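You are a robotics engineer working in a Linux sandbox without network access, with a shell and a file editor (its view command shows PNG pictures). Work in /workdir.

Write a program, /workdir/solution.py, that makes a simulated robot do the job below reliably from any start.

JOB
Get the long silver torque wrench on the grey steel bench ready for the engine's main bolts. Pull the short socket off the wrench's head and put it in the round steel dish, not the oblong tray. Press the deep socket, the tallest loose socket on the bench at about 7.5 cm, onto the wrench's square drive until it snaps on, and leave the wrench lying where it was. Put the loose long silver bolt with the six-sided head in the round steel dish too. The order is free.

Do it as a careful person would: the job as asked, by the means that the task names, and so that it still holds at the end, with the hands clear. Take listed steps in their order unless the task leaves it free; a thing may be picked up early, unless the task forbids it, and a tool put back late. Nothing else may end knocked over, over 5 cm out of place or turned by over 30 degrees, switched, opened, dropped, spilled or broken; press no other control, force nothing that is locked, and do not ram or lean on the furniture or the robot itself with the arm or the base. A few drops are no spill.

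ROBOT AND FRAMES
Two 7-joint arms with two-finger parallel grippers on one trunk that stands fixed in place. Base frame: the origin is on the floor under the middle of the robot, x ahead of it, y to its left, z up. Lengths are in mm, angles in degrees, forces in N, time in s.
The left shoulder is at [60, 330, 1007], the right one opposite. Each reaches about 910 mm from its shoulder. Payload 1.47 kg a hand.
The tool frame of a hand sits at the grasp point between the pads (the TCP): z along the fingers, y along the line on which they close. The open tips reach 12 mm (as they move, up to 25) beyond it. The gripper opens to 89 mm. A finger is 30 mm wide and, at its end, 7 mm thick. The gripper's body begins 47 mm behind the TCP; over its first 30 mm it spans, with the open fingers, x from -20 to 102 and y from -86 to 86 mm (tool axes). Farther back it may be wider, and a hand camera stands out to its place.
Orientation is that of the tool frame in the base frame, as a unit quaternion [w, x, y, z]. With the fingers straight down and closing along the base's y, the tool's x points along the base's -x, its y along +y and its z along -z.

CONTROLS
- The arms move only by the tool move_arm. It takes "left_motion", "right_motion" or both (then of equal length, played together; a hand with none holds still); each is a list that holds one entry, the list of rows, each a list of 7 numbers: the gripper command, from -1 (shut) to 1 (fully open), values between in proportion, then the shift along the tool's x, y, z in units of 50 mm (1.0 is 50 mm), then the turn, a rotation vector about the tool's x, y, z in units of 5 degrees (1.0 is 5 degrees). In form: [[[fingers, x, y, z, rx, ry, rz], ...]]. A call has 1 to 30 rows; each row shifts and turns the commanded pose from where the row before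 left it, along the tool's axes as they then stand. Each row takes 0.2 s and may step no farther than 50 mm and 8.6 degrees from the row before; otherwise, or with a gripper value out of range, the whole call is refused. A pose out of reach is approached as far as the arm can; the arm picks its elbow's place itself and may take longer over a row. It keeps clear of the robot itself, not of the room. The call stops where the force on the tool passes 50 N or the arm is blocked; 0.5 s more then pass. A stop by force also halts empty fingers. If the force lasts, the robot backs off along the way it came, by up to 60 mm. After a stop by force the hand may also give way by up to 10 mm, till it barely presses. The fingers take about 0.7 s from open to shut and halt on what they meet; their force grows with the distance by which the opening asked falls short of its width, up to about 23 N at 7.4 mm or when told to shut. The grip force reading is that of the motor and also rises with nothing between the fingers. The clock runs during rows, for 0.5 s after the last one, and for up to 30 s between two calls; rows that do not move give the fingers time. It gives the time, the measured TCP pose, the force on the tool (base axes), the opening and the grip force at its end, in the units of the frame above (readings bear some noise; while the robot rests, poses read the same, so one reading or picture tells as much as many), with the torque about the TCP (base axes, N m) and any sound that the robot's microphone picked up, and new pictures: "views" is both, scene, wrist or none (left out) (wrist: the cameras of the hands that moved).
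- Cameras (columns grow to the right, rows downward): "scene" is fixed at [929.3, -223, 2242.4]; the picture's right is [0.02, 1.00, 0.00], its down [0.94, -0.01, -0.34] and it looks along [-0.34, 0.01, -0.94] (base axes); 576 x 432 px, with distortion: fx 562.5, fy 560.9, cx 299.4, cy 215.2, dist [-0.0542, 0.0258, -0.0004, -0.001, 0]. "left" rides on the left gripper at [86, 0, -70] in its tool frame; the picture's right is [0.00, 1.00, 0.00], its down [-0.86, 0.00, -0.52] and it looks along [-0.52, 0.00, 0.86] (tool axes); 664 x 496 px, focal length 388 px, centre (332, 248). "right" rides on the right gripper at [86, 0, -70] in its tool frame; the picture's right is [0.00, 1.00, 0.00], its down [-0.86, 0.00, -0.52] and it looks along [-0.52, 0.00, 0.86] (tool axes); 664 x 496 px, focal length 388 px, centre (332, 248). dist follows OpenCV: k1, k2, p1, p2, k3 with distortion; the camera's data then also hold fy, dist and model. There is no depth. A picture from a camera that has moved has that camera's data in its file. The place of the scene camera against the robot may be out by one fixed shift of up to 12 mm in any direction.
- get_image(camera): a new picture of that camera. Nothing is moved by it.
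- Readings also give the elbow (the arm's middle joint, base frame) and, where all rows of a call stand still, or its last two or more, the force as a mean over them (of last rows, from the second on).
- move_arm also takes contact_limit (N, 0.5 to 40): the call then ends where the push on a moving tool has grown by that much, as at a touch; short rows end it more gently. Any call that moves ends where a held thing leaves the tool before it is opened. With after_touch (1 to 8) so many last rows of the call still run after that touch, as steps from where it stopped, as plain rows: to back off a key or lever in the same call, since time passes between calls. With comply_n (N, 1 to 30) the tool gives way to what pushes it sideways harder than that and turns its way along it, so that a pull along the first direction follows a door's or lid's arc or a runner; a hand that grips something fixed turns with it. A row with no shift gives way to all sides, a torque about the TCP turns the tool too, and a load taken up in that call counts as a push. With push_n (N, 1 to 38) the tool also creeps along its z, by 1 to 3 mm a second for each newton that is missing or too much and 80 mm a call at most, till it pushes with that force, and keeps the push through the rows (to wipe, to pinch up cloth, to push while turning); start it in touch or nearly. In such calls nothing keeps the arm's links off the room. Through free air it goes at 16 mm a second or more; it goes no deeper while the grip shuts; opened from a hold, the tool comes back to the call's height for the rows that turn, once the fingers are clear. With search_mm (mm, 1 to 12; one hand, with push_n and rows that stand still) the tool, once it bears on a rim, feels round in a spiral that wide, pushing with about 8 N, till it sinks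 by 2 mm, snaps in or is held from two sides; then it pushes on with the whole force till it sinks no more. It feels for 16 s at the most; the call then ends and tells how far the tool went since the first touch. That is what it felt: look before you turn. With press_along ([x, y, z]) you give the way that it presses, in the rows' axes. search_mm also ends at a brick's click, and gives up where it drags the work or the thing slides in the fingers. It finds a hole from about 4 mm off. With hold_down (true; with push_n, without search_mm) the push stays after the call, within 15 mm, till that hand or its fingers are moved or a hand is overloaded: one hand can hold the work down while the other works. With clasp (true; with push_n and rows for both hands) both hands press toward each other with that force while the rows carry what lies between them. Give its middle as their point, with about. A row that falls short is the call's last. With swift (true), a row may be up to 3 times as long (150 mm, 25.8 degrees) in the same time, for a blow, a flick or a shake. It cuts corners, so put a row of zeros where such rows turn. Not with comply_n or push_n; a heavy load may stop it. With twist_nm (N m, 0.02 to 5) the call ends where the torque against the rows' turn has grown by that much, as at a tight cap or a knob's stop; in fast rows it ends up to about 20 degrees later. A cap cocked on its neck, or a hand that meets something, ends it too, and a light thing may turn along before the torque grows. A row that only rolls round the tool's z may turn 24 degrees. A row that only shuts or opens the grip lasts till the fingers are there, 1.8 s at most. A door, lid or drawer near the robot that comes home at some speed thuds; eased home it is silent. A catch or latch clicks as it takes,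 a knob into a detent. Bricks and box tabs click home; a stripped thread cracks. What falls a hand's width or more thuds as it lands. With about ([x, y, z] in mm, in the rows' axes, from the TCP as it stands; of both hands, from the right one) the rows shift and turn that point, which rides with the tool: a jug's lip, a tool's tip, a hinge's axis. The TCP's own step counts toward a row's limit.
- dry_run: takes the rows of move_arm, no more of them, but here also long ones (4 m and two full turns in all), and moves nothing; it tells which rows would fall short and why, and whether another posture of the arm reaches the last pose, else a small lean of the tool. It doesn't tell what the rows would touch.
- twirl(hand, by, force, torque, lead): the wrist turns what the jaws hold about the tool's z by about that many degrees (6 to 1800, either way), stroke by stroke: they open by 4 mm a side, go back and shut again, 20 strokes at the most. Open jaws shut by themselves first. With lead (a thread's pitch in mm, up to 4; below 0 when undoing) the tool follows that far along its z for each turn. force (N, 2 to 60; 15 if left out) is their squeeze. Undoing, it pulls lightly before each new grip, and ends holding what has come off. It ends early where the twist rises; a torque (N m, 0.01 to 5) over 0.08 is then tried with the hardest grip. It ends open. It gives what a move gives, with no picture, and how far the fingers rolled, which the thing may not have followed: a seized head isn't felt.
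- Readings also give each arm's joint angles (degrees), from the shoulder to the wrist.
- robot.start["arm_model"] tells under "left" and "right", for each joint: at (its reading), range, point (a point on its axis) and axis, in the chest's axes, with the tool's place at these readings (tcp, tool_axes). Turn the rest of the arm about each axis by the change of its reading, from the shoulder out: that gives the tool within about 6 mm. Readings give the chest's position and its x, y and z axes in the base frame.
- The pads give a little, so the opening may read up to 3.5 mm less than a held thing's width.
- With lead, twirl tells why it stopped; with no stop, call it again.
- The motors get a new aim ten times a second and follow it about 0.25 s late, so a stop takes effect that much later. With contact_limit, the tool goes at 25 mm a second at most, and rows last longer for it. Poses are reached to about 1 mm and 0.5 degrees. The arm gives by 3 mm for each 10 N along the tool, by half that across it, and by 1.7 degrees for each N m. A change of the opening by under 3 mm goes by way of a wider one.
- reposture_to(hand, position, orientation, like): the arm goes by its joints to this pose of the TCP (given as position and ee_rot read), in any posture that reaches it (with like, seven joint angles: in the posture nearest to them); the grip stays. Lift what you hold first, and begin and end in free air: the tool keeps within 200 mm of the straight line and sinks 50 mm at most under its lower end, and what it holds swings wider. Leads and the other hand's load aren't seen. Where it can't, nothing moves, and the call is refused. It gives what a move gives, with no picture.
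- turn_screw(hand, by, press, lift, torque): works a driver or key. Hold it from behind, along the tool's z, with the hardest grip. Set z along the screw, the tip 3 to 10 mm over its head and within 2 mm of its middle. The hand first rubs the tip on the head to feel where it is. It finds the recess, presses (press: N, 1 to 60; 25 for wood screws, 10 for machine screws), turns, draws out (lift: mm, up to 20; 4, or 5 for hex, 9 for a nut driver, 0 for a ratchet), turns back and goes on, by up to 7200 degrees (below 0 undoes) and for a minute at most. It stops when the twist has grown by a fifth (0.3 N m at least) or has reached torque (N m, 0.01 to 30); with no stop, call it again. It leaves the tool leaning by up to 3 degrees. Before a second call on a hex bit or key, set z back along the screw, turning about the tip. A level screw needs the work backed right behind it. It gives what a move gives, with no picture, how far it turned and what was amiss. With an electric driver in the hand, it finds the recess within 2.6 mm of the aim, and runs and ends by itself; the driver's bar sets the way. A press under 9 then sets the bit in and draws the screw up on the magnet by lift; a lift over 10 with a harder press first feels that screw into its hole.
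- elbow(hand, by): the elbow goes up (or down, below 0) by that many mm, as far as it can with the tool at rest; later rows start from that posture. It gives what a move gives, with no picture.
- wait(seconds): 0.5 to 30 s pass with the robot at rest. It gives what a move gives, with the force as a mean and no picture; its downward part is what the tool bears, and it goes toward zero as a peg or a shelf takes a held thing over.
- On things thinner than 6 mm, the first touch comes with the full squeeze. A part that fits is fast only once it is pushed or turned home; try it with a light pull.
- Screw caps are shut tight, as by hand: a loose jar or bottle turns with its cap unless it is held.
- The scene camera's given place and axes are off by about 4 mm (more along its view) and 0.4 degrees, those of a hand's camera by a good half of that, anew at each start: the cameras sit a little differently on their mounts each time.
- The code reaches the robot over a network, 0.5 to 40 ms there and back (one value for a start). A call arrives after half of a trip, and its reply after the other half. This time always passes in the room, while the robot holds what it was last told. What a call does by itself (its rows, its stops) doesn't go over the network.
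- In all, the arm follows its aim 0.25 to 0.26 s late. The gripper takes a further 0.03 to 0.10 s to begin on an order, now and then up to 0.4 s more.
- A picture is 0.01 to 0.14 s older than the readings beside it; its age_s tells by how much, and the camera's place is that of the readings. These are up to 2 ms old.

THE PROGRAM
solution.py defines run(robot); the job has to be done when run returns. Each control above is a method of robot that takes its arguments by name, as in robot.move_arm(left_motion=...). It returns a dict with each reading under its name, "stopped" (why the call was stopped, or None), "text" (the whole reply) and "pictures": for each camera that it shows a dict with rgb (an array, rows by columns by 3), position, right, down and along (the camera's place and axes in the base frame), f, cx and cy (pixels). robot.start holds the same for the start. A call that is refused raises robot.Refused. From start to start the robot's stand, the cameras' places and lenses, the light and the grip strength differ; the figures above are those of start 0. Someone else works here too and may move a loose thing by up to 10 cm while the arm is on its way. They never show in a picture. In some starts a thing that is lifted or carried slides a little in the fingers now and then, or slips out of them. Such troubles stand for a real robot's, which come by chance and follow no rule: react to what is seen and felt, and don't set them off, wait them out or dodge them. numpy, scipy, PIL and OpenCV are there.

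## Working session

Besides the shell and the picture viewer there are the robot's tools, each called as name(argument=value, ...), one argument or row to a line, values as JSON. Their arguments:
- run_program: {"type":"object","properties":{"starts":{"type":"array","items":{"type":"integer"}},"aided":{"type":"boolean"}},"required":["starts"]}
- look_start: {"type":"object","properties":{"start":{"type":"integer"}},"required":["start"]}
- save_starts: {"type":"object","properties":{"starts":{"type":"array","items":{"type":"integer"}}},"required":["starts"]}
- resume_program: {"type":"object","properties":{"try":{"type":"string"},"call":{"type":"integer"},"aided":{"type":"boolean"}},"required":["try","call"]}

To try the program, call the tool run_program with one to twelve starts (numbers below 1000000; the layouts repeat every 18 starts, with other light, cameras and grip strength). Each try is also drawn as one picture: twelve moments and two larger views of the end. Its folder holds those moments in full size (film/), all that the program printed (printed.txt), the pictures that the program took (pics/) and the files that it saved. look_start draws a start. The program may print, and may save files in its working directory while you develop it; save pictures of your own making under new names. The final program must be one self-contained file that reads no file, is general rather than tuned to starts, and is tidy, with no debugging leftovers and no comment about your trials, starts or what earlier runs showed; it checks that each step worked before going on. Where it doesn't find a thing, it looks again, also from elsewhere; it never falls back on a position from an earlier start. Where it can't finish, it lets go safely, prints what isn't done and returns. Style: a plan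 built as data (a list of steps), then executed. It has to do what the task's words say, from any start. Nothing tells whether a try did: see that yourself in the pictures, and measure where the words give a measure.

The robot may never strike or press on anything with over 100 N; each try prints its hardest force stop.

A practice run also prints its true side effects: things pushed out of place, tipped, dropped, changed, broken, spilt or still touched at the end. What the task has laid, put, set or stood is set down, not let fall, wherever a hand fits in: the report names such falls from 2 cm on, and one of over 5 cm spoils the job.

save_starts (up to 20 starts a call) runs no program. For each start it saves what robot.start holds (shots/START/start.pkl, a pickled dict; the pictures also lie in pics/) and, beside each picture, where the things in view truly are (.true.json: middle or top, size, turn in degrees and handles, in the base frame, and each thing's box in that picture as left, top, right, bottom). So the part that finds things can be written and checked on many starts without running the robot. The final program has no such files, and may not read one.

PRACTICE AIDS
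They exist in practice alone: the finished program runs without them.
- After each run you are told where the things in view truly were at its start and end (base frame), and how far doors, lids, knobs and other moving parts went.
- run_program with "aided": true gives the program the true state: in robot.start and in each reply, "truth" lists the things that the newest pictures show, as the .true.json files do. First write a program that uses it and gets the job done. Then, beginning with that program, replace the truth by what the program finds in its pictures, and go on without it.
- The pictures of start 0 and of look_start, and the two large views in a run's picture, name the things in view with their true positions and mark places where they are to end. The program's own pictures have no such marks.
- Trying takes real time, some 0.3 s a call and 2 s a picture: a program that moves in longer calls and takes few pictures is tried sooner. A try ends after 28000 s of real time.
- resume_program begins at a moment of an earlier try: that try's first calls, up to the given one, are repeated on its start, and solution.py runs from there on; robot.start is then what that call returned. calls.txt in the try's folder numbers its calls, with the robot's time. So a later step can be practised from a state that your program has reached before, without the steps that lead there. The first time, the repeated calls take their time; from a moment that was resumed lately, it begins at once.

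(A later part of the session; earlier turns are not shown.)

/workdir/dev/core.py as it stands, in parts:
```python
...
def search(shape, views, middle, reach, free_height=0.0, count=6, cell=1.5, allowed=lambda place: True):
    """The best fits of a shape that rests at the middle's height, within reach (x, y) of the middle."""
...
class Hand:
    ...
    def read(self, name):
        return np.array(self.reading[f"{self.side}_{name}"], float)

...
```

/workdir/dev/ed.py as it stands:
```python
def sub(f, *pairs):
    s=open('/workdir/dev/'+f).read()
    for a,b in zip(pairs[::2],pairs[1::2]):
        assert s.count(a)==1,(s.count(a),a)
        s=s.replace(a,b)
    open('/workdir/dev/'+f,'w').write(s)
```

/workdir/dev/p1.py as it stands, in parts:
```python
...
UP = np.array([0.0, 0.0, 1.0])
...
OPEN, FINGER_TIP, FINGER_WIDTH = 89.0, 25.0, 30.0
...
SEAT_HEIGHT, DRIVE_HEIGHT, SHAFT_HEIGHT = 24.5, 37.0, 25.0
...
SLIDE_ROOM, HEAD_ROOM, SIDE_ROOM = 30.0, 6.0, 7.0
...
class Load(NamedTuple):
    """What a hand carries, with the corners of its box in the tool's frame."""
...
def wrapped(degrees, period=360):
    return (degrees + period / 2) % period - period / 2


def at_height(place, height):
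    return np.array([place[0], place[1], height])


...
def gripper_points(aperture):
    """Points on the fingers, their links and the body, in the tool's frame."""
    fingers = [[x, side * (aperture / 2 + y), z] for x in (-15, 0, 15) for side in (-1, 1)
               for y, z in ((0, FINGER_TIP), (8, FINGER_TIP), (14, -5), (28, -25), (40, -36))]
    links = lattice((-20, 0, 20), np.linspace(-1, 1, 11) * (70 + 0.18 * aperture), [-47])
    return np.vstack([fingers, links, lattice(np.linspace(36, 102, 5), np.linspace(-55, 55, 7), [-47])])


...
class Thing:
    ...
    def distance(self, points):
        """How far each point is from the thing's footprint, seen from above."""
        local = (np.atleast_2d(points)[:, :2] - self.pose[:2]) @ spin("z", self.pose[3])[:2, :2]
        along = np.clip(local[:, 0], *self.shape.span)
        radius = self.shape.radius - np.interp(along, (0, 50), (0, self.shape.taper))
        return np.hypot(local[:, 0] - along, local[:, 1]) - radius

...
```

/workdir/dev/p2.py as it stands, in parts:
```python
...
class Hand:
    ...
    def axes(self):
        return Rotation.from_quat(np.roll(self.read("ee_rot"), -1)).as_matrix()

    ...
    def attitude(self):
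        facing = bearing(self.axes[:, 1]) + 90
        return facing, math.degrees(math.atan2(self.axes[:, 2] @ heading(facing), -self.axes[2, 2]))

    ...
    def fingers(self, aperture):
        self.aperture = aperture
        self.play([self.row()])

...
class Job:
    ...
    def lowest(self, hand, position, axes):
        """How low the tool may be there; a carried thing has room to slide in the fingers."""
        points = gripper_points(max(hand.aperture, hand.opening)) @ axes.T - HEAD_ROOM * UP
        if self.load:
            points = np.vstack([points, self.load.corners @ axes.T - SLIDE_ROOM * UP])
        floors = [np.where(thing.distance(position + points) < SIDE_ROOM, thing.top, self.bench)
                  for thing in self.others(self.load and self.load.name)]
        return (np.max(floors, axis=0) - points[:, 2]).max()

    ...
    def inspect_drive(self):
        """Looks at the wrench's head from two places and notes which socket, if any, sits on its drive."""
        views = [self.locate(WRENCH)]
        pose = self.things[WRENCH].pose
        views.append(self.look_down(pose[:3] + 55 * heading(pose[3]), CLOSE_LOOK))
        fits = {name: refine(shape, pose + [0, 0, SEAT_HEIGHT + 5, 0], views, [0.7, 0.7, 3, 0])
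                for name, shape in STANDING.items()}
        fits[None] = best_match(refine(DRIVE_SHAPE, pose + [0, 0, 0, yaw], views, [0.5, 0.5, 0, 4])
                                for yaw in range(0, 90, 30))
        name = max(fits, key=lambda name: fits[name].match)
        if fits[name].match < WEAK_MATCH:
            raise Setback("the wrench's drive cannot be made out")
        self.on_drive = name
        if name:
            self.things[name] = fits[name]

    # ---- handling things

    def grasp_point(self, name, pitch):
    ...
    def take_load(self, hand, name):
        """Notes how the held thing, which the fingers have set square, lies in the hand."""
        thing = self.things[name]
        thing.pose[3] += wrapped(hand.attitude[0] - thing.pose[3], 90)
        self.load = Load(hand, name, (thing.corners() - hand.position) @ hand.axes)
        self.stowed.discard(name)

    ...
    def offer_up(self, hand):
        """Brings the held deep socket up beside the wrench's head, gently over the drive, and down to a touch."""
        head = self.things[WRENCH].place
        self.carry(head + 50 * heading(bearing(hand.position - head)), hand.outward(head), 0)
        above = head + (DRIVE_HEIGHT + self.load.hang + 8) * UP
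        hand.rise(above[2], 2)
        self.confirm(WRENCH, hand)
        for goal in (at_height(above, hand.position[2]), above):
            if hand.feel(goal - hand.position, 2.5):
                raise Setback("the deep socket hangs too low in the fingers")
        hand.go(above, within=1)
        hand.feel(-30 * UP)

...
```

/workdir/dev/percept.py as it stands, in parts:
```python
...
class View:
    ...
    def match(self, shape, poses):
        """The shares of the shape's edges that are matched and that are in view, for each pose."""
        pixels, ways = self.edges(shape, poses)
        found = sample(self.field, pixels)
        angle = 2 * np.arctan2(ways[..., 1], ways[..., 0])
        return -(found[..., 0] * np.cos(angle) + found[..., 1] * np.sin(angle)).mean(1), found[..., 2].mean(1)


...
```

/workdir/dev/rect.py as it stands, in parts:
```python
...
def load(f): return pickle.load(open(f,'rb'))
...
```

```bash
cd /workdir && cat dev/hooks.py dev/lg.py dev/ev.py dev/mk.sh; python3 dev/ev.py 016_start17 016_start20; ls runs/016_start17; cat runs/016_start17/printed.txt
```

```text
# ================= development hooks =================
import time as _time, traceback as _tb, pickle as _pk
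_log = open('log.txt', 'w'); _n = [0]; _seen = {}
def _w(*a):
    print(*a, file=_log, flush=True)
def _f(v, d=1): return '[' + ' '.join(('%.' + str(d) + 'f') % x for x in np.ravel(v)) + ']'
_NAMES = {id(s): n + str(i) for n, l in SHAPES.items() for i, s in enumerate(l)}
def _t(t): return 'None' if t is None else '%s %s %.2f' % (_NAMES.get(id(t.shape), '?'), _f(t.pose), t.match)
class _Proxy:
    def __init__(s, r): s._r = r; s.start = r.start; s.Refused = r.Refused; s._truth(r.start)
    def _truth(s, r):
        for t in r.get('truth') or []:
            n = t['name']
            if n in ('torque wrench', 'socket', 'deep socket', 'spare main bolt', 'steel parts dish') and t['centre'][0] < 900:
                v = np.r_[t['centre'], t['yaw'], t['tilt']]
                if n not in _seen or np.abs(v - _seen[n]).max() > 0.9: _w('      TRUTH', n, _f(v, 0))
                _seen[n] = v
    def __getattr__(s, name):
        fn = getattr(s._r, name)
        def call(**kw):
            _n[0] += 1
            try: r = fn(**kw)
            except Exception as e:
                _w('  #%d %s REFUSED %s' % (_n[0], name, e)); raise
            if name == 'get_image':
                _w('  #%d image %s' % (_n[0], kw['camera']))
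            else:
                h = kw.get('hand') or ('left' if 'left_motion' in kw else 'right')
                rows = (kw.get(h + '_motion') or [[]])[0]
                opt = {k: v for k, v in kw.items() if k not in ('left_motion', 'right_motion', 'hand', 'position', 'orientation', 'like')}
                ex = [l[:150] for l in r['text'].split('\n') if not l.startswith(('clock', 'left_', 'right_', 'chest', 'left joints', 'right joints')) and l]
                _w('  #%d t%.0f %s %s n%d %s' % (_n[0], r['clock'], name[:4], h[0], len(rows), opt or ''), _f(r[h + '_position']), 'F' + _f(r.get(h + '_mean force', r[h + '_contact_force'])), 'w%.1f g%.0f' % (r[h + '_grip_width'], r[h + '_grip_force']), _f(r[h + '_joint angles'], 0), ex or '')
            s._truth(r)
            return r
        return call
def _wrap(cls, name):
    fn = getattr(cls, name)
    def w(*a, **k):
        if name not in _QUIET: _w('>', name, *[x for x in a if isinstance(x, str)], *['%s %s w%.0f a%.0f room %.0f' % (x.hand.side, _f(x.attitude, 0), x.width, x.aperture, min(99, a[0].grasp_room(a[1], x))) for x in a if isinstance(x, Grasp)])
        try: r = fn(*a, **k)
        except Setback as e:
            _w('! %s: %s' % (name, e)); raise
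        if name in _QUIET or isinstance(r, Thing): _w('   =', name, *[x for x in a if isinstance(x, str)], _t(r) if r is None or isinstance(r, Thing) else r)
        if name == 'inspect_drive': _w('   = on drive', a[0].on_drive, _t(a[0].things.get(a[0].on_drive)))
        if name == 'clear_hands' or name == 'pull_off': _w('   = bench', a[0].bench)
        if name == 'survey': _w('   = bench', a[0].bench, _t(a[0].things.get(DISH)), _t(a[0].left.mount), _t(a[0].right.mount))
        return r
    setattr(cls, name, w)
_QUIET = ('spot', 'free_spot', 'holds_fast')
for _k in list(vars(Job)):
    if _k in _QUIET or _k in ('survey', 'locate', 'inspect_drive', 'pick_up', 'carry', 'set_down', 'pull_off', 'press_on', 'stow', 'clear_hands', 'stand_up', 'offer_up', 'confirm', 'in_dish'): _wrap(Job, _k)
PLAN = [Step(s.text, getattr(Job, s.is_done.__name__), next((getattr(Job, k) for k in ('survey', 'pull_off', 'press_on', 'stow') if k == s.act.__name__), s.act), s.subject) for s in PLAN]
_bm = best_match
def best_match(things):
    things = sorted(things, key=lambda t: -t.match)
    if things and id(things[0].shape) in _NAMES:
        o = next((t for t in things if apart(t.place, things[0].place) > 12), None)
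        _w('     best', _t(things[0]), '| next', _t(o))
    return _bm(things)
_rf = refine
def refine(shape, pose, views, steps):
    r = _rf(shape, pose, views, steps)
    import sys as _s
    f = _s._getframe(1); c = f.f_code.co_name
    if c in ('confirm', 'inspect_drive') or (c == '<genexpr>' and shape is DRIVE_SHAPE): _w('     fit', c, _t(r))
    return r
_run = run
def run(robot):
    t = _time.process_time()
    try: _run(_Proxy(robot))
    except Exception: _w(_tb.format_exc()); print(_tb.format_exc()[-600:])
    _w('cpu', _time.process_time() - t)
import sys,re
# lg.py run [from_call [to_call]] [-a]
a=[x for x in sys.argv[1:] if x[0]!='-']; full='-a' in sys.argv
import glob
f=glob.glob('/workdir/runs/*'+a[0]+'/log.txt')[-1]; lo=int(a[1]) if len(a)>1 else 0; hi=int(a[2]) if len(a)>2 else 1e9
n=0
for l in open(f):
    m=re.match(r'  #(\d+)',l)
    if m: n=int(m.group(1))
    if not lo<=n<=hi: continue
    l=l.rstrip()
    if m and not full and not l.endswith("]") : 
        if 'image' not in l: continue
    l=re.sub(r' \[-?\d+( -?\d+){6}\]','',l) if '-j' not in sys.argv else l
    l=re.sub(r"stopped in row (\d+) \(\w+ hand\): the force on the tool changed.*",r'TOUCH r\1',l).replace("'contact_limit'",'cl').replace('   ',' ')
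    print(l[:190])
import sys,re,glob
# events around carries: each carry with its calls and truth
for r in sys.argv[1:]:
    f=glob.glob('/workdir/runs/*'+r+'/log.txt')[-1]; L=open(f).read().split('\n'); print('==',r)
    i=0
    while i<len(L):
        if L[i].startswith('> carry'):
            j=i+1; out=[]
            while j<len(L) and not L[j].startswith(('> carry','> locate','> pick','> inspect','> in_dish')):
                l=L[j]
                m=re.match(r'  #(\d+) t(\d+) move (\w) n(\d+) .*?\[([-\d. ]+)\] F.* w([\d.]+) g',l)
                if m and len(out)<9: out.append('#%s n%s(%s)w%s%s%s'%(m.group(1),m.group(4),','.join('%.0f'%float(x) for x in m.group(5).split()),m.group(6)[:-2],' LEFT r'+re.search(r'row (\d+)',l).group(1) if 'left the tool' in l else '',' TOUCH' if 'changed by' in l else ''))
                m=re.match(r'\s+TRUTH (\w+).* \[(.*)\]',l)
                if m and len(out)<10: out.append('<%s %s>'%(m.group(1)[:2],m.group(2)))
                j+=1
            print(' '.join(out)); i=j
        else: i+=1
#!/bin/bash
cd /workdir; cat dev/p1.py dev/p2.py > dev/core.py; cat dev/core.py dev/hooks.py $1 > solution.py; python3 -c "import solution" && rm -f log.txt
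== 016_start17
#39 n14(589,-11,863)w25 <so 594 -14 850 -84 0> #40 n12(590,-10,833)w25 TOUCH <so 595 -13 820 -84 0> #41 n1(590,-10,833)w40 #42 n6(589,-11,893)w40 #43 n4(589,-10,971)w40 #45 n10(658,-280,898)w0
#61 n11(628,-179,922)w24 <de 629 -179 904 -88 1> #63 n13(666,-147,922)w24 <de 667 -147 903 -88 1> #64 n6(666,-146,902)w24 <de 667 -146 883 -88 1> #65 n3(666,-147,902)w24 <de 667 -147 883 -88 1> #66 n8(666,-147,893)w24 TOUCH <de 667 -147 874 -88 1>
#86 n28(593,-366,898)w25 <st 533 -418 821 -114 0> <so 596 -364 861 -110 9> #88 n4(593,-366,901)w25 <so 596 -364 864 -110 9> #89 n4(593,-366,904)w25 <so 596 -364 866 -110 9> #90 n4(594,-366,908)w25 <so 596 -363 870 -110 9>
#91 n25(592,-11,858)w25 <so 593 -9 821 -77 5> #92 n12(591,-10,858)w24 TOUCH <so 592 -9 821 -77 4> #93 n1(591,-10,858)w40 <so 592 -8 820 -77 0> #94 n6(591,-11,918)w40 #95 n4(591,-11,970)w40
#107 n30(565,-424,899)w24 <so 565 -424 867 -118 2> #108 n1(565,-424,899)w24 #110 n19(565,-423,867)w24 TOUCH <so 566 -423 834 -118 2> #111 n1(565,-423,867)w40 <so 565 -422 834 -118 0> #112 n6(565,-423,927)w40
#127 n30(537,-130,861)w10 <sp 550 -135 838 -115 86> #128 n20(514,-413,903)w10 <sp 512 -427 879 170 86> #129 n3(517,-416,903)w10 <sp 515 -430 880 170 87> #131 n18(517,-415,845)w10 TOUCH <sp 515 -429 822 170 86> #132 n1(517,-415,845)w25 <sp 515 -429 822 171 86>
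== 016_start20
#39 n14(590,-10,861)w25 <so 594 -12 850 -85 0> #40 n12(590,-10,831)w25 TOUCH <so 594 -13 820 -85 0> #41 n1(590,-10,831)w41 #42 n6(591,-10,892)w41 #43 n4(590,-10,966)w41 #45 n10(659,-279,898)w0
#62 n10(627,-185,884)w24 <de 628 -185 846 -91 1> #63 n3(627,-184,900)w24 <de 628 -184 862 -91 1> #65 n13(652,-162,901)w24 TOUCH <to 664 -302 818 -91 0> <de 653 -162 863 -91 1> #66 n4(652,-163,905)w24 <de 653 -163 866 -91 1> <de 653 -162 869 -91 1>
#69 n20(572,69,886)w24 <de 573 69 847 -69 1> #70 n12(570,70,876)w24 TOUCH <de 571 70 838 -69 1> #71 n1(570,70,876)w40 <de 571 70 837 -69 0> #72 n6(567,70,936)w40 #73 n3(568,70,969)w40
#86 n17(646,-104,884)w24 <de 647 -104 868 -97 0> #87 n3(646,-104,899)w24 <de 647 -103 883 -97 0> #89 n14(667,-152,899)w24 <de 668 -152 883 -97 0> #90 n1(667,-152,899)w24 #91 n3(668,-150,900)w24 <de 669 -150 883 -97 0> <de 669 -151 883 -97 1>
#101 n20(570,67,884)w24 <de 571 68 868 -74 0> #102 n11(571,69,854)w24 TOUCH <de 572 70 838 -74 0> #103 n1(571,68,854)w41 <de 571 69 837 -74 0> #104 n6(570,70,912)w41 #105 n4(572,70,971)w41
#118 n18(650,-107,883)w25 <de 649 -108 866 -103 0> #119 n3(650,-107,902)w25 <de 649 -107 884 -103 0> #121 n13(671,-153,900)w25 <de 670 -154 883 -103 0> #122 n1(669,-152,901)w25 <de 668 -153 884 -103 0> #123 n3(669,-152,899)w25 <de 668 -153 882 -103 0>
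#133 n21(571,70,885)w26 <de 570 63 839 -70 9> #134 n11(570,70,885)w26 TOUCH #135 n1(570,70,885)w43 <de 572 58 838 -70 1> #136 n6(571,70,946)w42 <de 573 57 837 -70 0> #137 n3(570,70,971)w43
#149 n17(651,-107,884)w24 <de 652 -107 867 -84 1> #150 n3(650,-108,900)w24 <de 651 -108 883 -84 1> #152 n13(673,-152,899)w24 <de 674 -151 882 -84 1> #153 n1(672,-151,900)w24 <de 672 -150 883 -84 1> #154 n3(671,-152,900)w24 <de 672 -152 883 -84 1>
#175 n28(594,-368,897)w25 <st 531 -415 821 -115 0> <so 598 -366 859 -112 8> #176 n3(593,-368,901)w25 <st 530 -415 821 -115 0> <so 597 -367 862 -112 7> #178 n4(593,-368,904)w25 <so 597 -367 865 -112 7> #179 n4(593,-369,907)w25 <so 597 -367 869 -112 7>
#181 n25(592,-9,860)w25 <so 595 -5 821 -78 6> #182 n3(590,-10,859)w25 <so 593 -6 821 -78 6> #183 n12(590,-10,859)w25 TOUCH #184 n1(590,-9,860)w41 <so 592 -4 820 -77 0> #185 n6(590,-11,919)w41 #186 n4(588,-10,969)w41
#199 n30(566,-421,898)w24 <so 567 -421 891 -116 1> #200 n2(566,-421,898)w24 <so 567 -421 892 -116 0> #201 n3(562,-421,900)w24 <so 563 -421 893 -117 0> #203 n19(561,-421,841)w24 TOUCH <so 562 -421 834 -117 0> #204 n1(561,-422,841)w40
#219 n30(563,187,861)w0 LEFT r12 <sp 560 278 808 6 87> #220 n5(564,188,970)w0
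#234 n30(534,-160,859)w10 <sp 535 -154 837 -2 87> #235 n18(516,-415,901)w10 <sp 518 -409 878 -9 88> #236 n3(514,-412,902)w10 <sp 515 -406 879 -9 88> #238 n18(514,-411,845)w10 TOUCH <sp 516 -405 822 -8 86> #239 n1(513,-411,845)w26 <sp 514 -405 822 -8 87>
calls.txt
film
film.png
log.txt
pics
printed.txt
solution.py
Setback in 'put the short socket in the dish': the dish is not seen under the hand
All done.
```

```bash
cd /workdir && python3 dev/lg.py 016_start17 76 92 -a; echo; python3 dev/lg.py 016_start20 50 156 -a | grep -v "best\|fit\|spot"
```

```text
  #76 image right
   fit inspect_drive short socket0 [665.4 -150.5 836.2 270.2] 0.46
   fit inspect_drive deep socket0 [665.2 -147.1 821.9 270.2] 0.72
   fit <genexpr> ? [661.4 -148.9 800.3 263.2] 0.19
   fit <genexpr> ? [661.0 -150.4 800.3 315.2] 0.18
   fit <genexpr> ? [661.1 -150.2 800.3 319.2] 0.18
 = on drive deep socket deep socket0 [665.2 -147.1 821.9 270.2] 0.72
> in_dish short socket
> locate dish
  #77 t156 move r n7  [519.7 -360.6 965.6] F[-0.2 -0.4 -0.1] w88.9 g0
  #78 image right
   best dish0 [559.1 -363.9 800.3 0.0] 0.78 | next dish0 [568.0 -345.5 800.3 0.0] 0.38
 = spot dish dish0 [559.1 -363.9 800.3 0.0] 0.78
> stow short socket
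> locate short socket
  #79 t159 move r n11  [557.7 -30.0 967.4] F[0.1 0.6 -0.1] w88.9 g0
  #80 image right
   best short socket0 [594.3 -12.0 800.3 0.0] 0.71 | next short socket0 [497.8 -24.8 800.3 0.0] 0.31
 = spot short socket short socket0 [594.3 -12.0 800.3 0.0] 0.71
> pick_up short socket right [30 0] w25 a47 room 61
  #81 t162 move r n7  [595.0 -12.0 887.4] F[0.1 -0.3 -0.2] w47.3 g0
  #82 t163 move r n3  [594.0 -12.3 885.4] F[0.2 -0.2 -0.0] w47.3 g0
> confirm short socket
  #83 image right
   fit confirm short socket0 [595.6 -12.0 800.3 0.0] 0.64
  #84 t166 move r n15 {cl: 4.0} [593.6 -12.4 825.9] F[-0.1 0.4 0.5] w47.3 g0
  #85 t168 move r n1  [593.8 -12.2 826.7] F[0.1 -0.1 -0.1] w24.9 g27
  TRUTH socket [594 -12 820 -84 0]
> carry
  #86 t174 move r n28  [593.3 -366.4 898.5] F[0.2 0.4 -0.8] w25.5 g28
  TRUTH steel parts dish [533 -418 821 -114 0]
  TRUTH socket [596 -364 861 -110 9]
> confirm dish
  #87 image right
   fit confirm dish0 [557.1 -366.1 800.3 0.0] 0.09
! confirm: the dish is not seen under the hand
! stow: the dish is not seen under the hand
> clear_hands
  #88 t175 move r n4  [593.3 -366.3 901.3] F[0.1 0.1 -1.0] w25.5 g28
  TRUTH socket [596 -364 864 -110 9]
  #89 t176 move r n4  [593.1 -366.5 904.1] F[0.6 0.1 -0.8] w25.5 g28
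  TRUTH socket [596 -364 866 -110 9]
  #90 t178 move r n4  [593.5 -365.6 907.9] F[-0.1 0.1 -0.6] w25.5 g28
  TRUTH socket [596 -363 870 -110 9]
 = holds_fast False
 = free_spot short socket [590.  -10.  800.3]
> carry
  #91 t184 move r n25  [591.7 -11.1 858.3] F[-1.1 -2.7 4.9] w25.1 g28
  TRUTH socket [593 -9 821 -77 5]
> set_down
  #92 t185 move r n12 {cl: 3} [591.3 -10.3 858.1] F[0.3 0.1 0.4] w24.7 g28 ["TOUCH r2
  TRUTH socket [592 -9 821 -77 4]

  #50 image right
 = on drive None None
> inspect_drive
> locate wrench
  #51 t116 move r n4  [629.3 -158.8 962.9] F[-0.3 0.3 -0.2] w89.0 g0
  #52 image right
  #53 t118 move r n4  [629.1 -214.4 966.1] F[0.0 -0.5 0.1] w89.0 g0
  #54 image right
 = on drive None None
> press_on
> locate deep socket
  #55 t120 move r n5  [535.7 -237.9 966.5] F[-0.6 0.0 -0.2] w89.0 g0
  #56 image right
> pick_up deep socket right [15 0] w25 a47 room 29
  #57 t123 move r n7  [568.1 -231.1 914.6] F[0.0 -0.1 0.1] w47.3 g0
  #58 t124 move r n3  [570.1 -229.7 913.7] F[0.2 0.2 -0.6] w47.3 g0
> confirm deep socket
  #59 image right
  #60 t128 move r n15 {cl: 4.0} [568.7 -229.5 855.0] F[0.1 0.0 -0.3] w47.3 g0
  #61 t129 move r n1  [568.6 -229.4 855.0] F[0.1 -0.0 0.2] w24.4 g28
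  TRUTH deep socket [570 -229 838 -90 0]
> offer_up
> carry
  #62 t131 move r n10  [627.1 -184.7 884.2] F[0.1 -0.2 -1.3] w24.5 g28
  TRUTH deep socket [628 -185 846 -91 1]
  #63 t132 move r n3  [627.1 -183.7 900.4] F[0.1 -0.0 -1.2] w24.5 g28
  TRUTH deep socket [628 -184 862 -91 1]
> confirm wrench
  #64 image right
  #65 t135 move r n13 {cl: 2.5} [652.5 -161.8 901.2] F[-0.7 -0.3 -1.4] w24.5 g28 ["TOUCH r10
  TRUTH torque wrench [664 -302 818 -91 0]
  TRUTH deep socket [653 -162 863 -91 1]
! offer_up: the deep socket hangs too low in the fingers
! press_on: the deep socket hangs too low in the fingers
> clear_hands
  #66 t136 move r n4  [652.4 -162.6 904.8] F[-0.1 -0.0 -1.1] w24.5 g27
  TRUTH deep socket [653 -163 866 -91 1]
  #67 t138 move r n4  [652.2 -162.1 907.7] F[-0.1 0.1 -1.4] w24.5 g28
  TRUTH deep socket [653 -162 869 -91 1]
  #68 t139 move r n4  [652.0 -163.0 910.1] F[-0.2 -0.1 -1.3] w24.1 g28
  TRUTH deep socket [653 -163 872 -91 1]
 = holds_fast False
> carry
  #69 t144 move r n20  [571.8 68.6 885.9] F[0.2 0.1 -1.3] w24.1 g28
  TRUTH deep socket [573 69 847 -69 1]
> set_down
  #70 t145 move r n12 {cl: 3} [569.5 69.5 876.2] F[-0.2 -0.3 1.2] w24.1 g28 ["TOUCH r5
  TRUTH deep socket [571 70 838 -69 1]
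  #71 t146 move r n1  [569.5 69.5 876.2] F[0.1 -0.2 -0.1] w40.5 g0
  TRUTH deep socket [571 70 837 -69 0]
  #72 t148 move r n6  [567.1 69.7 936.4] F[0.4 -0.1 0.4] w40.5 g0
  #73 t149 move r n3  [567.8 70.3 969.2] F[-0.2 -0.3 0.4] w40.5 g0
  #74 t151 repo r n0  [459.1 -420.9 1096.7] F[0.7 0.3 0.0] w40.5 g0
 = bench 800.1999999999999
> inspect_drive
> locate wrench
  #75 t154 move r n11  [631.1 -161.2 967.3] F[0.7 0.7 -0.1] w88.7 g0
  #76 image right
  #77 t156 move r n4  [630.9 -213.0 967.1] F[0.2 -0.3 -0.1] w88.7 g0
  #78 image right
 = on drive None None
> press_on
> locate deep socket
  #79 t159 move r n9  [539.6 46.7 961.6] F[0.1 0.1 0.1] w88.7 g0
  #80 image right
> pick_up deep socket right [45 0] w25 a47 room 34
  #81 t162 move r n7  [572.7 68.6 915.2] F[0.2 -0.4 0.1] w47.7 g0
  #82 t163 move r n3  [572.7 68.9 913.2] F[0.3 -0.2 -0.3] w47.7 g0
> confirm deep socket
  #83 image right
  #84 t167 move r n15 {cl: 4.0} [572.7 67.6 854.2] F[-0.5 -0.7 0.8] w47.7 g0
  #85 t168 move r n1  [572.7 67.4 854.0] F[-0.3 -0.1 0.1] w24.9 g28
  TRUTH deep socket [573 68 838 -68 0]
> offer_up
> carry
  #86 t172 move r n17  [646.1 -103.7 884.5] F[0.2 -0.2 -1.2] w24.9 g28
  TRUTH deep socket [647 -104 868 -97 0]
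  #87 t173 move r n3  [645.8 -103.8 899.4] F[0.1 0.1 -1.3] w24.9 g28
  TRUTH deep socket [647 -103 883 -97 0]
> confirm wrench
  #88 image right
  #89 t176 move r n14 {cl: 2.5} [667.3 -152.0 899.2] F[-0.4 -0.7 -1.9] w24.9 g28
  TRUTH deep socket [668 -152 883 -97 0]
  #90 t177 move r n1 {cl: 2.5} [667.2 -152.1 899.3] F[-0.7 0.6 -1.5] w24.9 g28
  #91 t178 move r n3  [668.2 -149.8 899.7] F[-0.1 0.1 -1.3] w24.9 g28
  TRUTH deep socket [669 -150 883 -97 0]
  #92 t179 move r n3  [668.2 -151.0 899.1] F[-0.1 -0.1 -1.4] w24.9 g28
  TRUTH deep socket [669 -151 883 -97 1]
  #93 t180 move r n8 {cl: 4.0} [669.0 -151.8 890.8] F[0.2 0.3 0.6] w24.9 g28 ["TOUCH r4
  TRUTH deep socket [670 -152 874 -97 0]
  #94 t198 move r n6 {'push_n': 25.0, 'search_mm': 5} [666.5 -158.2 890.6] F[-0.4 -0.1 6.6] w24.9 g28 ['the right tool went since the first touch: [-2.5, -6.3, -0.3]']
  TRUTH torque wrench [666 -303 818 -91 0]
  TRUTH deep socket [668 -158 874 -96 0]
  #95 t199 move r n4  [665.7 -158.3 890.6] F[2.4 -0.3 4.1] w24.9 g28
  TRUTH deep socket [667 -158 874 -96 0]
  #96 t200 move r n4  [663.8 -157.8 890.4] F[1.1 -1.0 1.4] w24.9 g28
  TRUTH deep socket [665 -158 874 -96 0]
  #97 t202 move r n4  [664.4 -157.6 893.9] F[-0.0 0.2 -1.0] w24.9 g28
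  TRUTH deep socket [665 -157 878 -96 0]
 = holds_fast False
! press_on: the deep socket did not snap on
> clear_hands
  #98 t203 move r n4  [662.9 -156.3 896.8] F[-0.1 0.0 -1.2] w24.9 g28
  TRUTH deep socket [664 -156 881 -96 0]
  #99 t204 move r n4  [663.4 -156.8 900.0] F[-0.5 0.1 -1.1] w24.9 g27
  TRUTH deep socket [664 -157 884 -96 0]
  #100 t205 move r n4  [663.4 -155.7 902.5] F[-0.0 0.1 -1.1] w24.9 g28
  TRUTH deep socket [664 -156 886 -96 0]
 = holds_fast False
> carry
  #101 t210 move r n20  [570.1 67.3 883.8] F[0.1 0.2 -1.4] w24.9 g28
  TRUTH deep socket [571 68 868 -74 0]
> set_down
  #102 t213 move r n11 {cl: 3} [570.7 68.8 853.8] F[-1.1 0.9 0.6] w24.9 g28 ["TOUCH r10
  TRUTH deep socket [572 70 838 -74 0]
  #103 t214 move r n1  [570.7 67.9 853.7] F[0.3 -0.1 0.2] w41.1 g0
  TRUTH deep socket [571 69 837 -74 0]
  #104 t216 move r n6  [570.2 70.1 912.5] F[-0.7 0.9 0.0] w41.1 g0
  #105 t217 move r n4  [572.3 70.2 971.4] F[-0.1 -0.2 0.6] w41.1 g0
  #106 t219 repo r n0  [459.7 -420.7 1097.0] F[-0.1 0.3 -0.3] w41.1 g0
 = bench 800.1999999999999
> inspect_drive
> locate wrench
  #107 t222 move r n11  [627.3 -161.5 966.2] F[0.2 0.4 -0.1] w88.8 g0
  #108 image right
  #109 t224 move r n4  [634.1 -211.9 966.7] F[-0.2 -0.6 -0.3] w88.8 g0
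  #110 image right
 = on drive None None
> press_on
> locate deep socket
  #111 t227 move r n9  [541.3 43.4 966.5] F[-0.1 0.2 0.0] w88.8 g0
  #112 image right
> pick_up deep socket right [45 0] w25 a47 room 33
  #113 t229 move r n7  [572.6 67.2 911.7] F[-0.1 -0.2 -0.1] w46.9 g0
  #114 t230 move r n3  [571.7 68.5 913.4] F[-0.1 -0.0 0.1] w46.9 g0
> confirm deep socket
  #115 image right
  #116 t234 move r n15 {cl: 4.0} [571.8 70.7 854.7] F[0.6 0.1 -0.2] w46.9 g0
  #117 t235 move r n1  [572.1 70.4 854.8] F[0.2 -0.7 0.1] w25.2 g28
  TRUTH deep socket [571 69 838 -74 0]
> offer_up
> carry
  #118 t239 move r n18  [650.1 -107.4 883.4] F[-0.0 -0.3 -1.3] w25.2 g28
  TRUTH deep socket [649 -108 866 -103 0]
  #119 t240 move r n3  [650.1 -106.6 901.5] F[-0.1 0.1 -1.2] w25.2 g28
  TRUTH deep socket [649 -107 884 -103 0]
> confirm wrench
  #120 image right
  #121 t244 move r n13 {cl: 2.5} [671.2 -153.2 900.3] F[0.1 -0.5 -0.6] w25.2 g28
  TRUTH deep socket [670 -154 883 -103 0]
  #122 t244 move r n1 {cl: 2.5} [669.1 -152.2 900.9] F[0.3 -0.1 -1.1] w25.2 g28
  TRUTH deep socket [668 -153 884 -103 0]
  #123 t245 move r n3  [669.0 -152.2 899.2] F[0.1 0.2 -1.3] w25.2 g28
  TRUTH deep socket [668 -153 882 -103 0]
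  #124 t247 move r n3  [670.3 -152.3 899.9] F[-0.1 -0.1 -1.3] w25.2 g28
  TRUTH deep socket [669 -153 883 -103 0]
  #125 t248 move r n8 {cl: 4.0} [670.4 -151.7 891.6] F[-1.5 -1.0 3.3] w25.2 g28 ["TOUCH r5
  TRUTH deep socket [669 -152 874 -103 0]
  #126 t265 move r n6 {'push_n': 25.0, 'search_mm': 5} [675.3 -154.3 891.4] F[-0.6 -0.4 6.7] w25.2 g28 ['the right tool went since the first touch: [4.8, -2.5, -0.2]']
  TRUTH torque wrench [667 -302 818 -91 0]
  TRUTH deep socket [674 -155 874 -103 0]
  #127 t266 move r n4  [675.0 -157.7 891.5] F[-0.2 1.6 1.1] w25.2 g28
  TRUTH deep socket [674 -158 874 -103 1]
  #128 t268 move r n4  [675.3 -158.5 893.9] F[-0.4 0.2 -1.1] w25.2 g28
  TRUTH deep socket [674 -159 877 -103 1]
  #129 t269 move r n4  [675.3 -157.7 896.7] F[0.0 0.2 -1.3] w25.2 g28
  TRUTH deep socket [674 -158 880 -103 1]
 = holds_fast False
! press_on: the deep socket did not snap on
> clear_hands
  #130 t270 move r n4  [675.4 -157.7 899.1] F[-0.3 0.0 -1.2] w25.2 g28
  TRUTH deep socket [674 -158 882 -103 1]
  #131 t272 move r n4  [675.5 -157.6 902.7] F[-0.2 0.0 -1.3] w25.2 g28
  TRUTH deep socket [674 -158 886 -103 1]
  #132 t273 move r n4  [675.1 -157.8 906.1] F[0.3 -0.0 -1.1] w25.2 g28
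  TRUTH deep socket [674 -158 889 -103 1]
 = holds_fast False
> carry
  #133 t278 move r n21  [570.6 69.6 884.8] F[1.1 -1.2 2.9] w26.6 g28
  TRUTH deep socket [570 63 839 -70 9]
> set_down
  #134 t279 move r n11 {cl: 3} [570.3 69.8 884.8] F[0.1 0.8 1.4] w26.6 g28 ["TOUCH r2
  #135 t280 move r n1  [570.3 69.8 884.7] F[-0.0 0.1 -0.1] w43.1 g1
  TRUTH deep socket [572 58 838 -70 1]
  #136 t282 move r n6  [570.6 70.1 945.5] F[-0.2 -0.5 0.0] w42.8 g0
  TRUTH deep socket [573 57 837 -70 0]
  #137 t283 move r n3  [570.5 69.8 971.2] F[-0.2 -0.1 0.3] w43.0 g0
  #138 t285 repo r n0  [459.8 -420.5 1097.2] F[-0.9 -0.2 -0.5] w42.8 g0
 = bench 800.1999999999999
> inspect_drive
> locate wrench
  #139 t288 move r n11  [633.5 -164.3 967.1] F[0.7 0.3 -0.1] w88.7 g0
  #140 image right
  #141 t290 move r n4  [632.9 -210.5 965.6] F[-0.2 -0.2 -0.2] w88.7 g0
  #142 image right
 = on drive None None
> press_on
> locate deep socket
  #143 t292 move r n9  [542.9 45.2 965.2] F[0.0 0.3 0.2] w88.7 g0
  #144 image right
> pick_up deep socket right [30 0] w25 a47 room 21
  #145 t295 move r n7  [574.2 56.0 913.3] F[-0.3 -0.1 -0.1] w47.5 g0
> confirm deep socket
  #146 image right
  #147 t299 move r n15 {cl: 4.0} [573.0 56.4 854.7] F[0.6 0.1 0.3] w47.5 g0
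  #148 t300 move r n1  [572.8 57.2 854.4] F[0.1 -0.5 0.2] w24.8 g28
  TRUTH deep socket [573 57 838 -70 0]
> offer_up
> carry
  #149 t304 move r n17  [651.2 -107.1 883.6] F[0.2 -0.2 -1.4] w24.8 g28
  TRUTH deep socket [652 -107 867 -84 1]
  #150 t305 move r n3  [650.3 -108.2 900.0] F[-0.0 0.3 -0.8] w24.8 g28
  TRUTH deep socket [651 -108 883 -84 1]
> confirm wrench
  #151 image right
  #152 t308 move r n13 {cl: 2.5} [672.9 -151.8 899.2] F[-0.5 0.4 -1.3] w24.8 g28
  TRUTH deep socket [674 -151 882 -84 1]
  #153 t309 move r n1 {cl: 2.5} [671.6 -150.6 900.3] F[-0.2 0.3 -1.7] w24.8 g28
  TRUTH deep socket [672 -150 883 -84 1]
  #154 t310 move r n3  [671.3 -151.7 899.8] F[0.1 -0.2 -1.4] w24.8 g28
  TRUTH deep socket [672 -152 883 -84 1]
  #155 t312 move r n8 {cl: 4.0} [671.2 -151.5 891.3] F[0.2 0.1 0.0] w24.8 g27 ["TOUCH r5
  TRUTH deep socket [672 -151 874 -84 1]
  #156 t318 move r n6 {'push_n': 25.0, 'search_mm': 5} [670.6 -146.5 878.8] F[-1.3 -1.4 6.9] w24.8 g28 ['the right tool went since the first touch: [-0.8, 4.6, -12.4]', 'heard: snap', 'stopp
  TRUTH torque wrench [667 -300 818 -91 0]
  TRUTH deep socket [671 -147 862 -85 0]
```

```bash
cd /workdir && cat > dev/snaps.py <<'E'
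import glob,re,sys
for f in sorted(glob.glob('/workdir/runs/*/log.txt')):
    if len(sys.argv)>1 and f.split('/')[-2][:3]<sys.argv[1]: continue
    L=open(f).read().split('\n'); de=wr=est=None; tcp=None
    for i,l in enumerate(L):
        m=re.match(r'\s+TRUTH deep socket \[(.*)\]',l)
        if m: de=m.group(1)
        m=re.match(r'\s+TRUTH torque wrench \[(.*)\]',l)
        if m: wr=m.group(1)
        m=re.search(r'= spot wrench wrench0 \[(.*)\]',l)
        if m: est=m.group(1)
        if 'search_mm' in l:
            after=[x for x in L[i+1:i+4] if 'TRUTH deep' in x]
            print(f.split('/')[-2],'de',de,'| wr',wr,'| est',est,'| tcp',tcp,'|',re.search(r'touch: (\[.*?\])',l).group(1) if 'touch:' in l else '', 'SNAP' if 'snap' in l else '--', after[0].split('socket')[1] if after else '')
        m=re.match(r'  #\d+ t\d+ move \w n\d+ .*?\[([-\d. ]+)\] F',l)
        if m: tcp=m.group(1)
E
python3 dev/snaps.py
```

```text
011_start0 de 667 -201 874 -97 1 | wr 663 -352 818 -90 0 | est 665.4 -199.8 802.2 268.8 | tcp 666.3 -200.4 900.2 | [-4.9, -0.3, -13.0] SNAP  [661 -201 862 -99 0]
012_start1 de 665 -102 874 -108 0 | wr 664 -253 818 -91 0 | est 667.1 -100.5 799.9 268.4 | tcp 666.1 -101.3 897.1 | [2.6, 1.9, -12.4] SNAP  [668 -99 862 -108 0]
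012_start11 de 668 -101 874 -107 1 | wr 664 -253 818 -91 0 | est 666.8 -99.8 799.8 268.9 | tcp 667.9 -100.7 897.0 | [-2.6, 3.0, -12.4] SNAP  [665 -98 862 -107 0]
012_start13 de 661 -148 874 -102 0 | wr 662 -302 818 -90 0 | est 662.9 -148.3 800.1 269.1 | tcp 662.8 -148.4 895.4 | [0.8, 0.7, -1.0] SNAP  [664 -148 862 -103 0]
012_start4 de 669 -100 874 -108 1 | wr 664 -252 818 -91 0 | est 667.3 -101.5 800.2 268.4 | tcp 667.8 -99.9 897.2 | [-3.0, 5.2, -12.5] SNAP  [666 -95 862 -108 0]
012_start7 de 663 -99 863 -107 0 | wr 662 -252 818 -90 0 | est 663.4 -98.3 790.5 269.1 | tcp 663.9 -99.4 876.7 | [-0.2, -0.1, -1.0] SNAP  [663 -99 862 -107 0]
015_start1 de 663 -99 863 -108 1 | wr 662 -251 818 -90 0 | est 663.6 -99.2 800.3 268.9 | tcp 663.5 -98.4 880.3 | [0.1, 0.2, -1.0] SNAP  [663 -98 862 -109 0]
015_start10 de 662 -147 874 -103 1 | wr 662 -302 818 -90 0 | est 662.6 -147.5 800.1 269.7 | tcp 662.5 -147.5 890.6 | [-1.5, -3.2, -12.3] SNAP  [661 -150 862 -103 0]
015_start14 de 668 -150 874 -103 0 | wr 665 -303 818 -91 0 | est 667.6 -149.8 800.1 268.6 | tcp 667.6 -149.8 891.4 | [-2.5, 3.3, -12.4] SNAP  [666 -147 862 -103 0]
015_start16 de 664 -151 874 -103 0 | wr 662 -303 818 -90 0 | est 664.6 -151.1 800.1 268.6 | tcp 664.6 -150.8 891.3 | [5.8, 0.5, -13.0] SNAP  [670 -150 862 -106 0]
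015_start17 de 666 -147 874 -103 0 | wr 665 -302 818 -91 0 | est 666.2 -147.6 800.2 268.4 | tcp 666.4 -147.3 892.3 | [0.0, -3.7, -12.3] SNAP  [665 -151 862 -103 0]
015_start19 de 663 -99 863 -107 0 | wr 662 -252 818 -90 0 | est 664.0 -98.9 800.2 269.1 | tcp 664.5 -99.4 880.7 | [0.3, 0.1, -1.0] SNAP  [663 -99 862 -107 0]
015_start4 de 666 -98 863 -107 1 | wr 664 -251 818 -90 0 | est 665.0 -99.2 800.4 269.3 | tcp 665.3 -98.3 883.0 | [0.3, 1.0, -1.0] SNAP  [666 -97 862 -107 0]
015_start7 de 663 -99 863 -107 0 | wr 662 -252 818 -90 0 | est 662.2 -98.9 800.1 269.7 | tcp 662.3 -98.5 879.5 | [-0.3, 0.0, -1.0] SNAP  [663 -99 862 -107 0]
016_start1 de 665 -102 874 -84 0 | wr 664 -253 818 -91 0 | est 666.4 -100.9 800.4 268.4 | tcp 665.5 -101.4 892.0 | [1.0, 1.8, -12.3] SNAP  [666 -100 862 -84 0]
016_start17 de 667 -147 874 -88 1 | wr 664 -301 818 -90 0 | est 665.7 -147.1 800.3 268.8 | tcp 666.5 -146.8 892.7 | [-2.5, -2.3, -12.3] SNAP  [665 -149 862 -88 0]
016_start20 de 670 -152 874 -97 0 | wr 664 -302 818 -91 0 | est 667.8 -151.1 800.2 268.2 | tcp 669.0 -151.8 890.8 | [-2.5, -6.3, -0.3] --  [668 -158 874 -96 0]
016_start20 de 669 -152 874 -103 0 | wr 666 -303 818 -91 0 | est 669.9 -152.0 800.2 268.0 | tcp 670.4 -151.7 891.6 | [4.8, -2.5, -0.2] --  [674 -155 874 -103 0]
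016_start20 de 672 -151 874 -84 1 | wr 667 -302 818 -91 0 | est 672.1 -151.4 800.2 267.6 | tcp 671.2 -151.5 891.3 | [-0.8, 4.6, -12.4] SNAP  [671 -147 862 -85 0]
016_start4 de 666 -101 874 -84 0 | wr 662 -251 818 -90 0 | est 662.8 -101.0 800.2 269.3 | tcp 663.5 -101.4 893.2 | [-3.5, 5.8, -12.5] SNAP  [662 -95 862 -85 0]
```

```bash
cd /workdir && for r in 012_start1 012_start11 012_start13 012_start7 015_start1 015_start10 015_start14 015_start16 015_start17 015_start19 015_start4 015_start7 016_start1 016_start17 016_start20 016_start4; do echo "$r: $(grep -m1 'TRUTH socket' runs/$r/log.txt | sed 's/ *TRUTH//') $(grep -m1 'TRUTH deep' runs/$r/log.txt | sed 's/ *TRUTH//') $(grep 'fit <genexpr>' runs/$r/log.txt | awk '$NF>0.6{print $(NF-4),$(NF-3),$(NF-1),$NF}' | head -5 | tr '\n' '|')"; done; cat dev/views.py
```

```text
012_start1:  socket [660 -100 845 -90 0]  deep socket [570 -180 837 -90 0] 
012_start11:  socket [660 -100 845 -90 0]  deep socket [570 -180 837 -90 0] 
012_start13:  socket [660 -150 845 -90 0]  deep socket [570 -230 837 -90 0] 
012_start7:  socket [660 -100 845 -90 0]  deep socket [570 -180 837 -90 0] 
015_start1:  socket [660 -100 845 -90 0]  deep socket [570 -180 837 -90 0] [663.5 -99.1 269.6] 0.80|[663.5 -99.0 269.6] 0.81|[663.7 -99.0 269.9] 0.82|
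015_start10:  socket [660 -150 845 -90 0]  deep socket [570 -230 837 -90 0] [662.1 -147.7 269.7] 0.89|[662.1 -147.9 269.7] 0.88|
015_start14:  socket [660 -150 845 -90 0]  deep socket [570 -230 837 -90 0] [666.5 -148.5 269.2] 0.87|[666.4 -148.5 268.6] 0.86|
015_start16:  socket [660 -150 845 -90 0]  deep socket [570 -230 837 -90 0] [663.7 -150.0 269.0] 0.87|[663.8 -149.8 270.1] 0.88|
015_start17:  socket [660 -150 845 -90 0]  deep socket [570 -230 837 -90 0] [666.0 -148.0 269.6] 0.86|[666.0 -148.1 269.4] 0.83|
015_start19:  socket [660 -100 845 -90 0]  deep socket [570 -180 837 -90 0] [663.9 -99.1 269.4] 0.73|[663.9 -99.1 269.1] 0.76|
015_start4:  socket [660 -100 845 -90 0]  deep socket [570 -180 837 -90 0] [664.8 -99.5 269.2] 0.91|[664.7 -99.6 268.8] 0.90|
015_start7:  socket [660 -100 845 -90 0]  deep socket [570 -180 837 -90 0] [663.7 -98.1 269.4] 0.81|[663.6 -98.1 269.7] 0.88|
016_start1:  socket [660 -100 845 -90 0]  deep socket [570 -180 837 -90 0] [666.5 -100.7 269.4] 0.82|[666.5 -100.7 269.4] 0.81|
016_start17:  socket [660 -150 845 -90 0]  deep socket [570 -230 837 -90 0] [665.3 -147.3 269.6] 0.85|[665.4 -147.2 269.2] 0.86|
016_start20:  socket [660 -150 845 -90 0]  deep socket [570 -230 837 -90 0] [664.8 -150.4 269.4] 0.93|[664.8 -150.5 269.1] 0.92|[666.7 -149.6 269.2] 0.93|[669.0 -150.4 268.5] 0.89|[671.2 -149.7 268.1] 0.90|
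016_start4:  socket [660 -100 845 -90 0]  deep socket [570 -180 837 -90 0] [661.3 -99.6 270.1] 0.88|[661.3 -99.5 269.8] 0.89|
import sys; sys.path.insert(0,'/workdir/dev')
import core, pics, numpy as np
from core import *
class FR:
    def __init__(s): s.start={}
_m={}
def view(run,call,T=None):
    T=T or pics.table(run); e=T[call]
    key=(run,e['side'])
    if key not in _m:
        first=min(c for c in T if T[c]['side']==e['side'])
        _m[key]=camera_mount(pics.picture(T[first]))
    h=Hand(FR(),e['side']); h.mount=_m[key]; h.mount.match=0.9
    h.reading={e['side']+'_grip_width':e['width']}
    h.picture=lambda: pics.picture(e)
    return h.look()
def draw(run,call,things,out,T=None,zoom=2,box=None):
    T=T or pics.table(run); v=view(run,call,T); im=pics.picture(T[call])['rgb'][...,::-1].copy()
    im=cv2.resize(im,None,fx=zoom,fy=zoom,interpolation=cv2.INTER_CUBIC); P=[]
    for t in things:
        R=spin('z',t.pose[3]); p=t.shape.edges[:,:3]@R.T+t.pose[:3]; w=t.shape.edges[:,3:6]@R.T
        a=np.cross(w,p-v.place); p=p+a/np.linalg.norm(a,axis=1)[:,None]*t.shape.edges[:,6:]
        q=(v.project(p)+0.5)*zoom; P.append(q)
        for x in q: cv2.circle(im,(int(x[0]),int(x[1])),1,(0,0,255),-1)
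    if box:
        c=np.vstack(P).mean(0).astype(int); im=cv2.getRectSubPix(im,(box,box),(float(c[0]),float(c[1])))
    if out: cv2.imwrite(out,im)
    return im
```

```bash
cd /workdir/dev && cp p1.py p1_v3.py && cp p2.py p2_v3.py && python3 - <<'E'
from ed import sub
sub('p2.py',
'''        """How low the tool may be there; a carried thing has room to slide in the fingers."""
        points = gripper_points(max(hand.aperture, hand.opening)) @ axes.T - HEAD_ROOM * UP
        if self.load:
            points = np.vstack([points, self.load.corners @ axes.T - SLIDE_ROOM * UP])
        floors = [np.where(thing.distance(position + points) < SIDE_ROOM, thing.top, self.bench)
''',
'''        """How low the tool may be there; a carried thing has room to slide right down to the fingertips."""
        points = gripper_points(max(hand.aperture, hand.opening)) @ axes.T
        if self.load:
            corners = self.load.corners @ axes.T
            points = np.vstack([points, corners - max(corners[:, 2].max() + FINGER_TIP, SLIDE_ROOM) * UP])
        floors = [np.where(thing.distance(position + points) < SIDE_ROOM, thing.top + HEAD_ROOM, self.bench)
''',
'''        if name:
            self.things[name] = fits[name]
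''',
'''        if name:
            self.things[name] = fits[name]
        else:
            pose[:2] = fits[None].pose[:2]
''',
'''        """Notes how the held thing, which the fingers have set square, lies in the hand."""
        thing = self.things[name]
        thing.pose[3] += wrapped(hand.attitude[0] - thing.pose[3], 90)
        self.load = Load(hand, name, (thing.corners() - hand.position) @ hand.axes)
''',
'''        """Notes how the held thing, which the fingers have set square and centred, lies in the hand."""
        thing = self.things[name]
        thing.pose[3] += wrapped(hand.attitude[0] - thing.pose[3], 90)
        corners = (thing.corners() - hand.position) @ hand.axes
        self.load = Load(hand, name, corners - corners.mean(0) * [0, 1, 0])
''',
'''        above = head + (DRIVE_HEIGHT + self.load.hang + 8) * UP
''',
'''        above = at_height(head - hand.axes @ self.load.corners.mean(0), head[2] + DRIVE_HEIGHT + self.load.hang + 8)
''')
E
cd .. && dev/mk.sh
```

```text
(no output)
```

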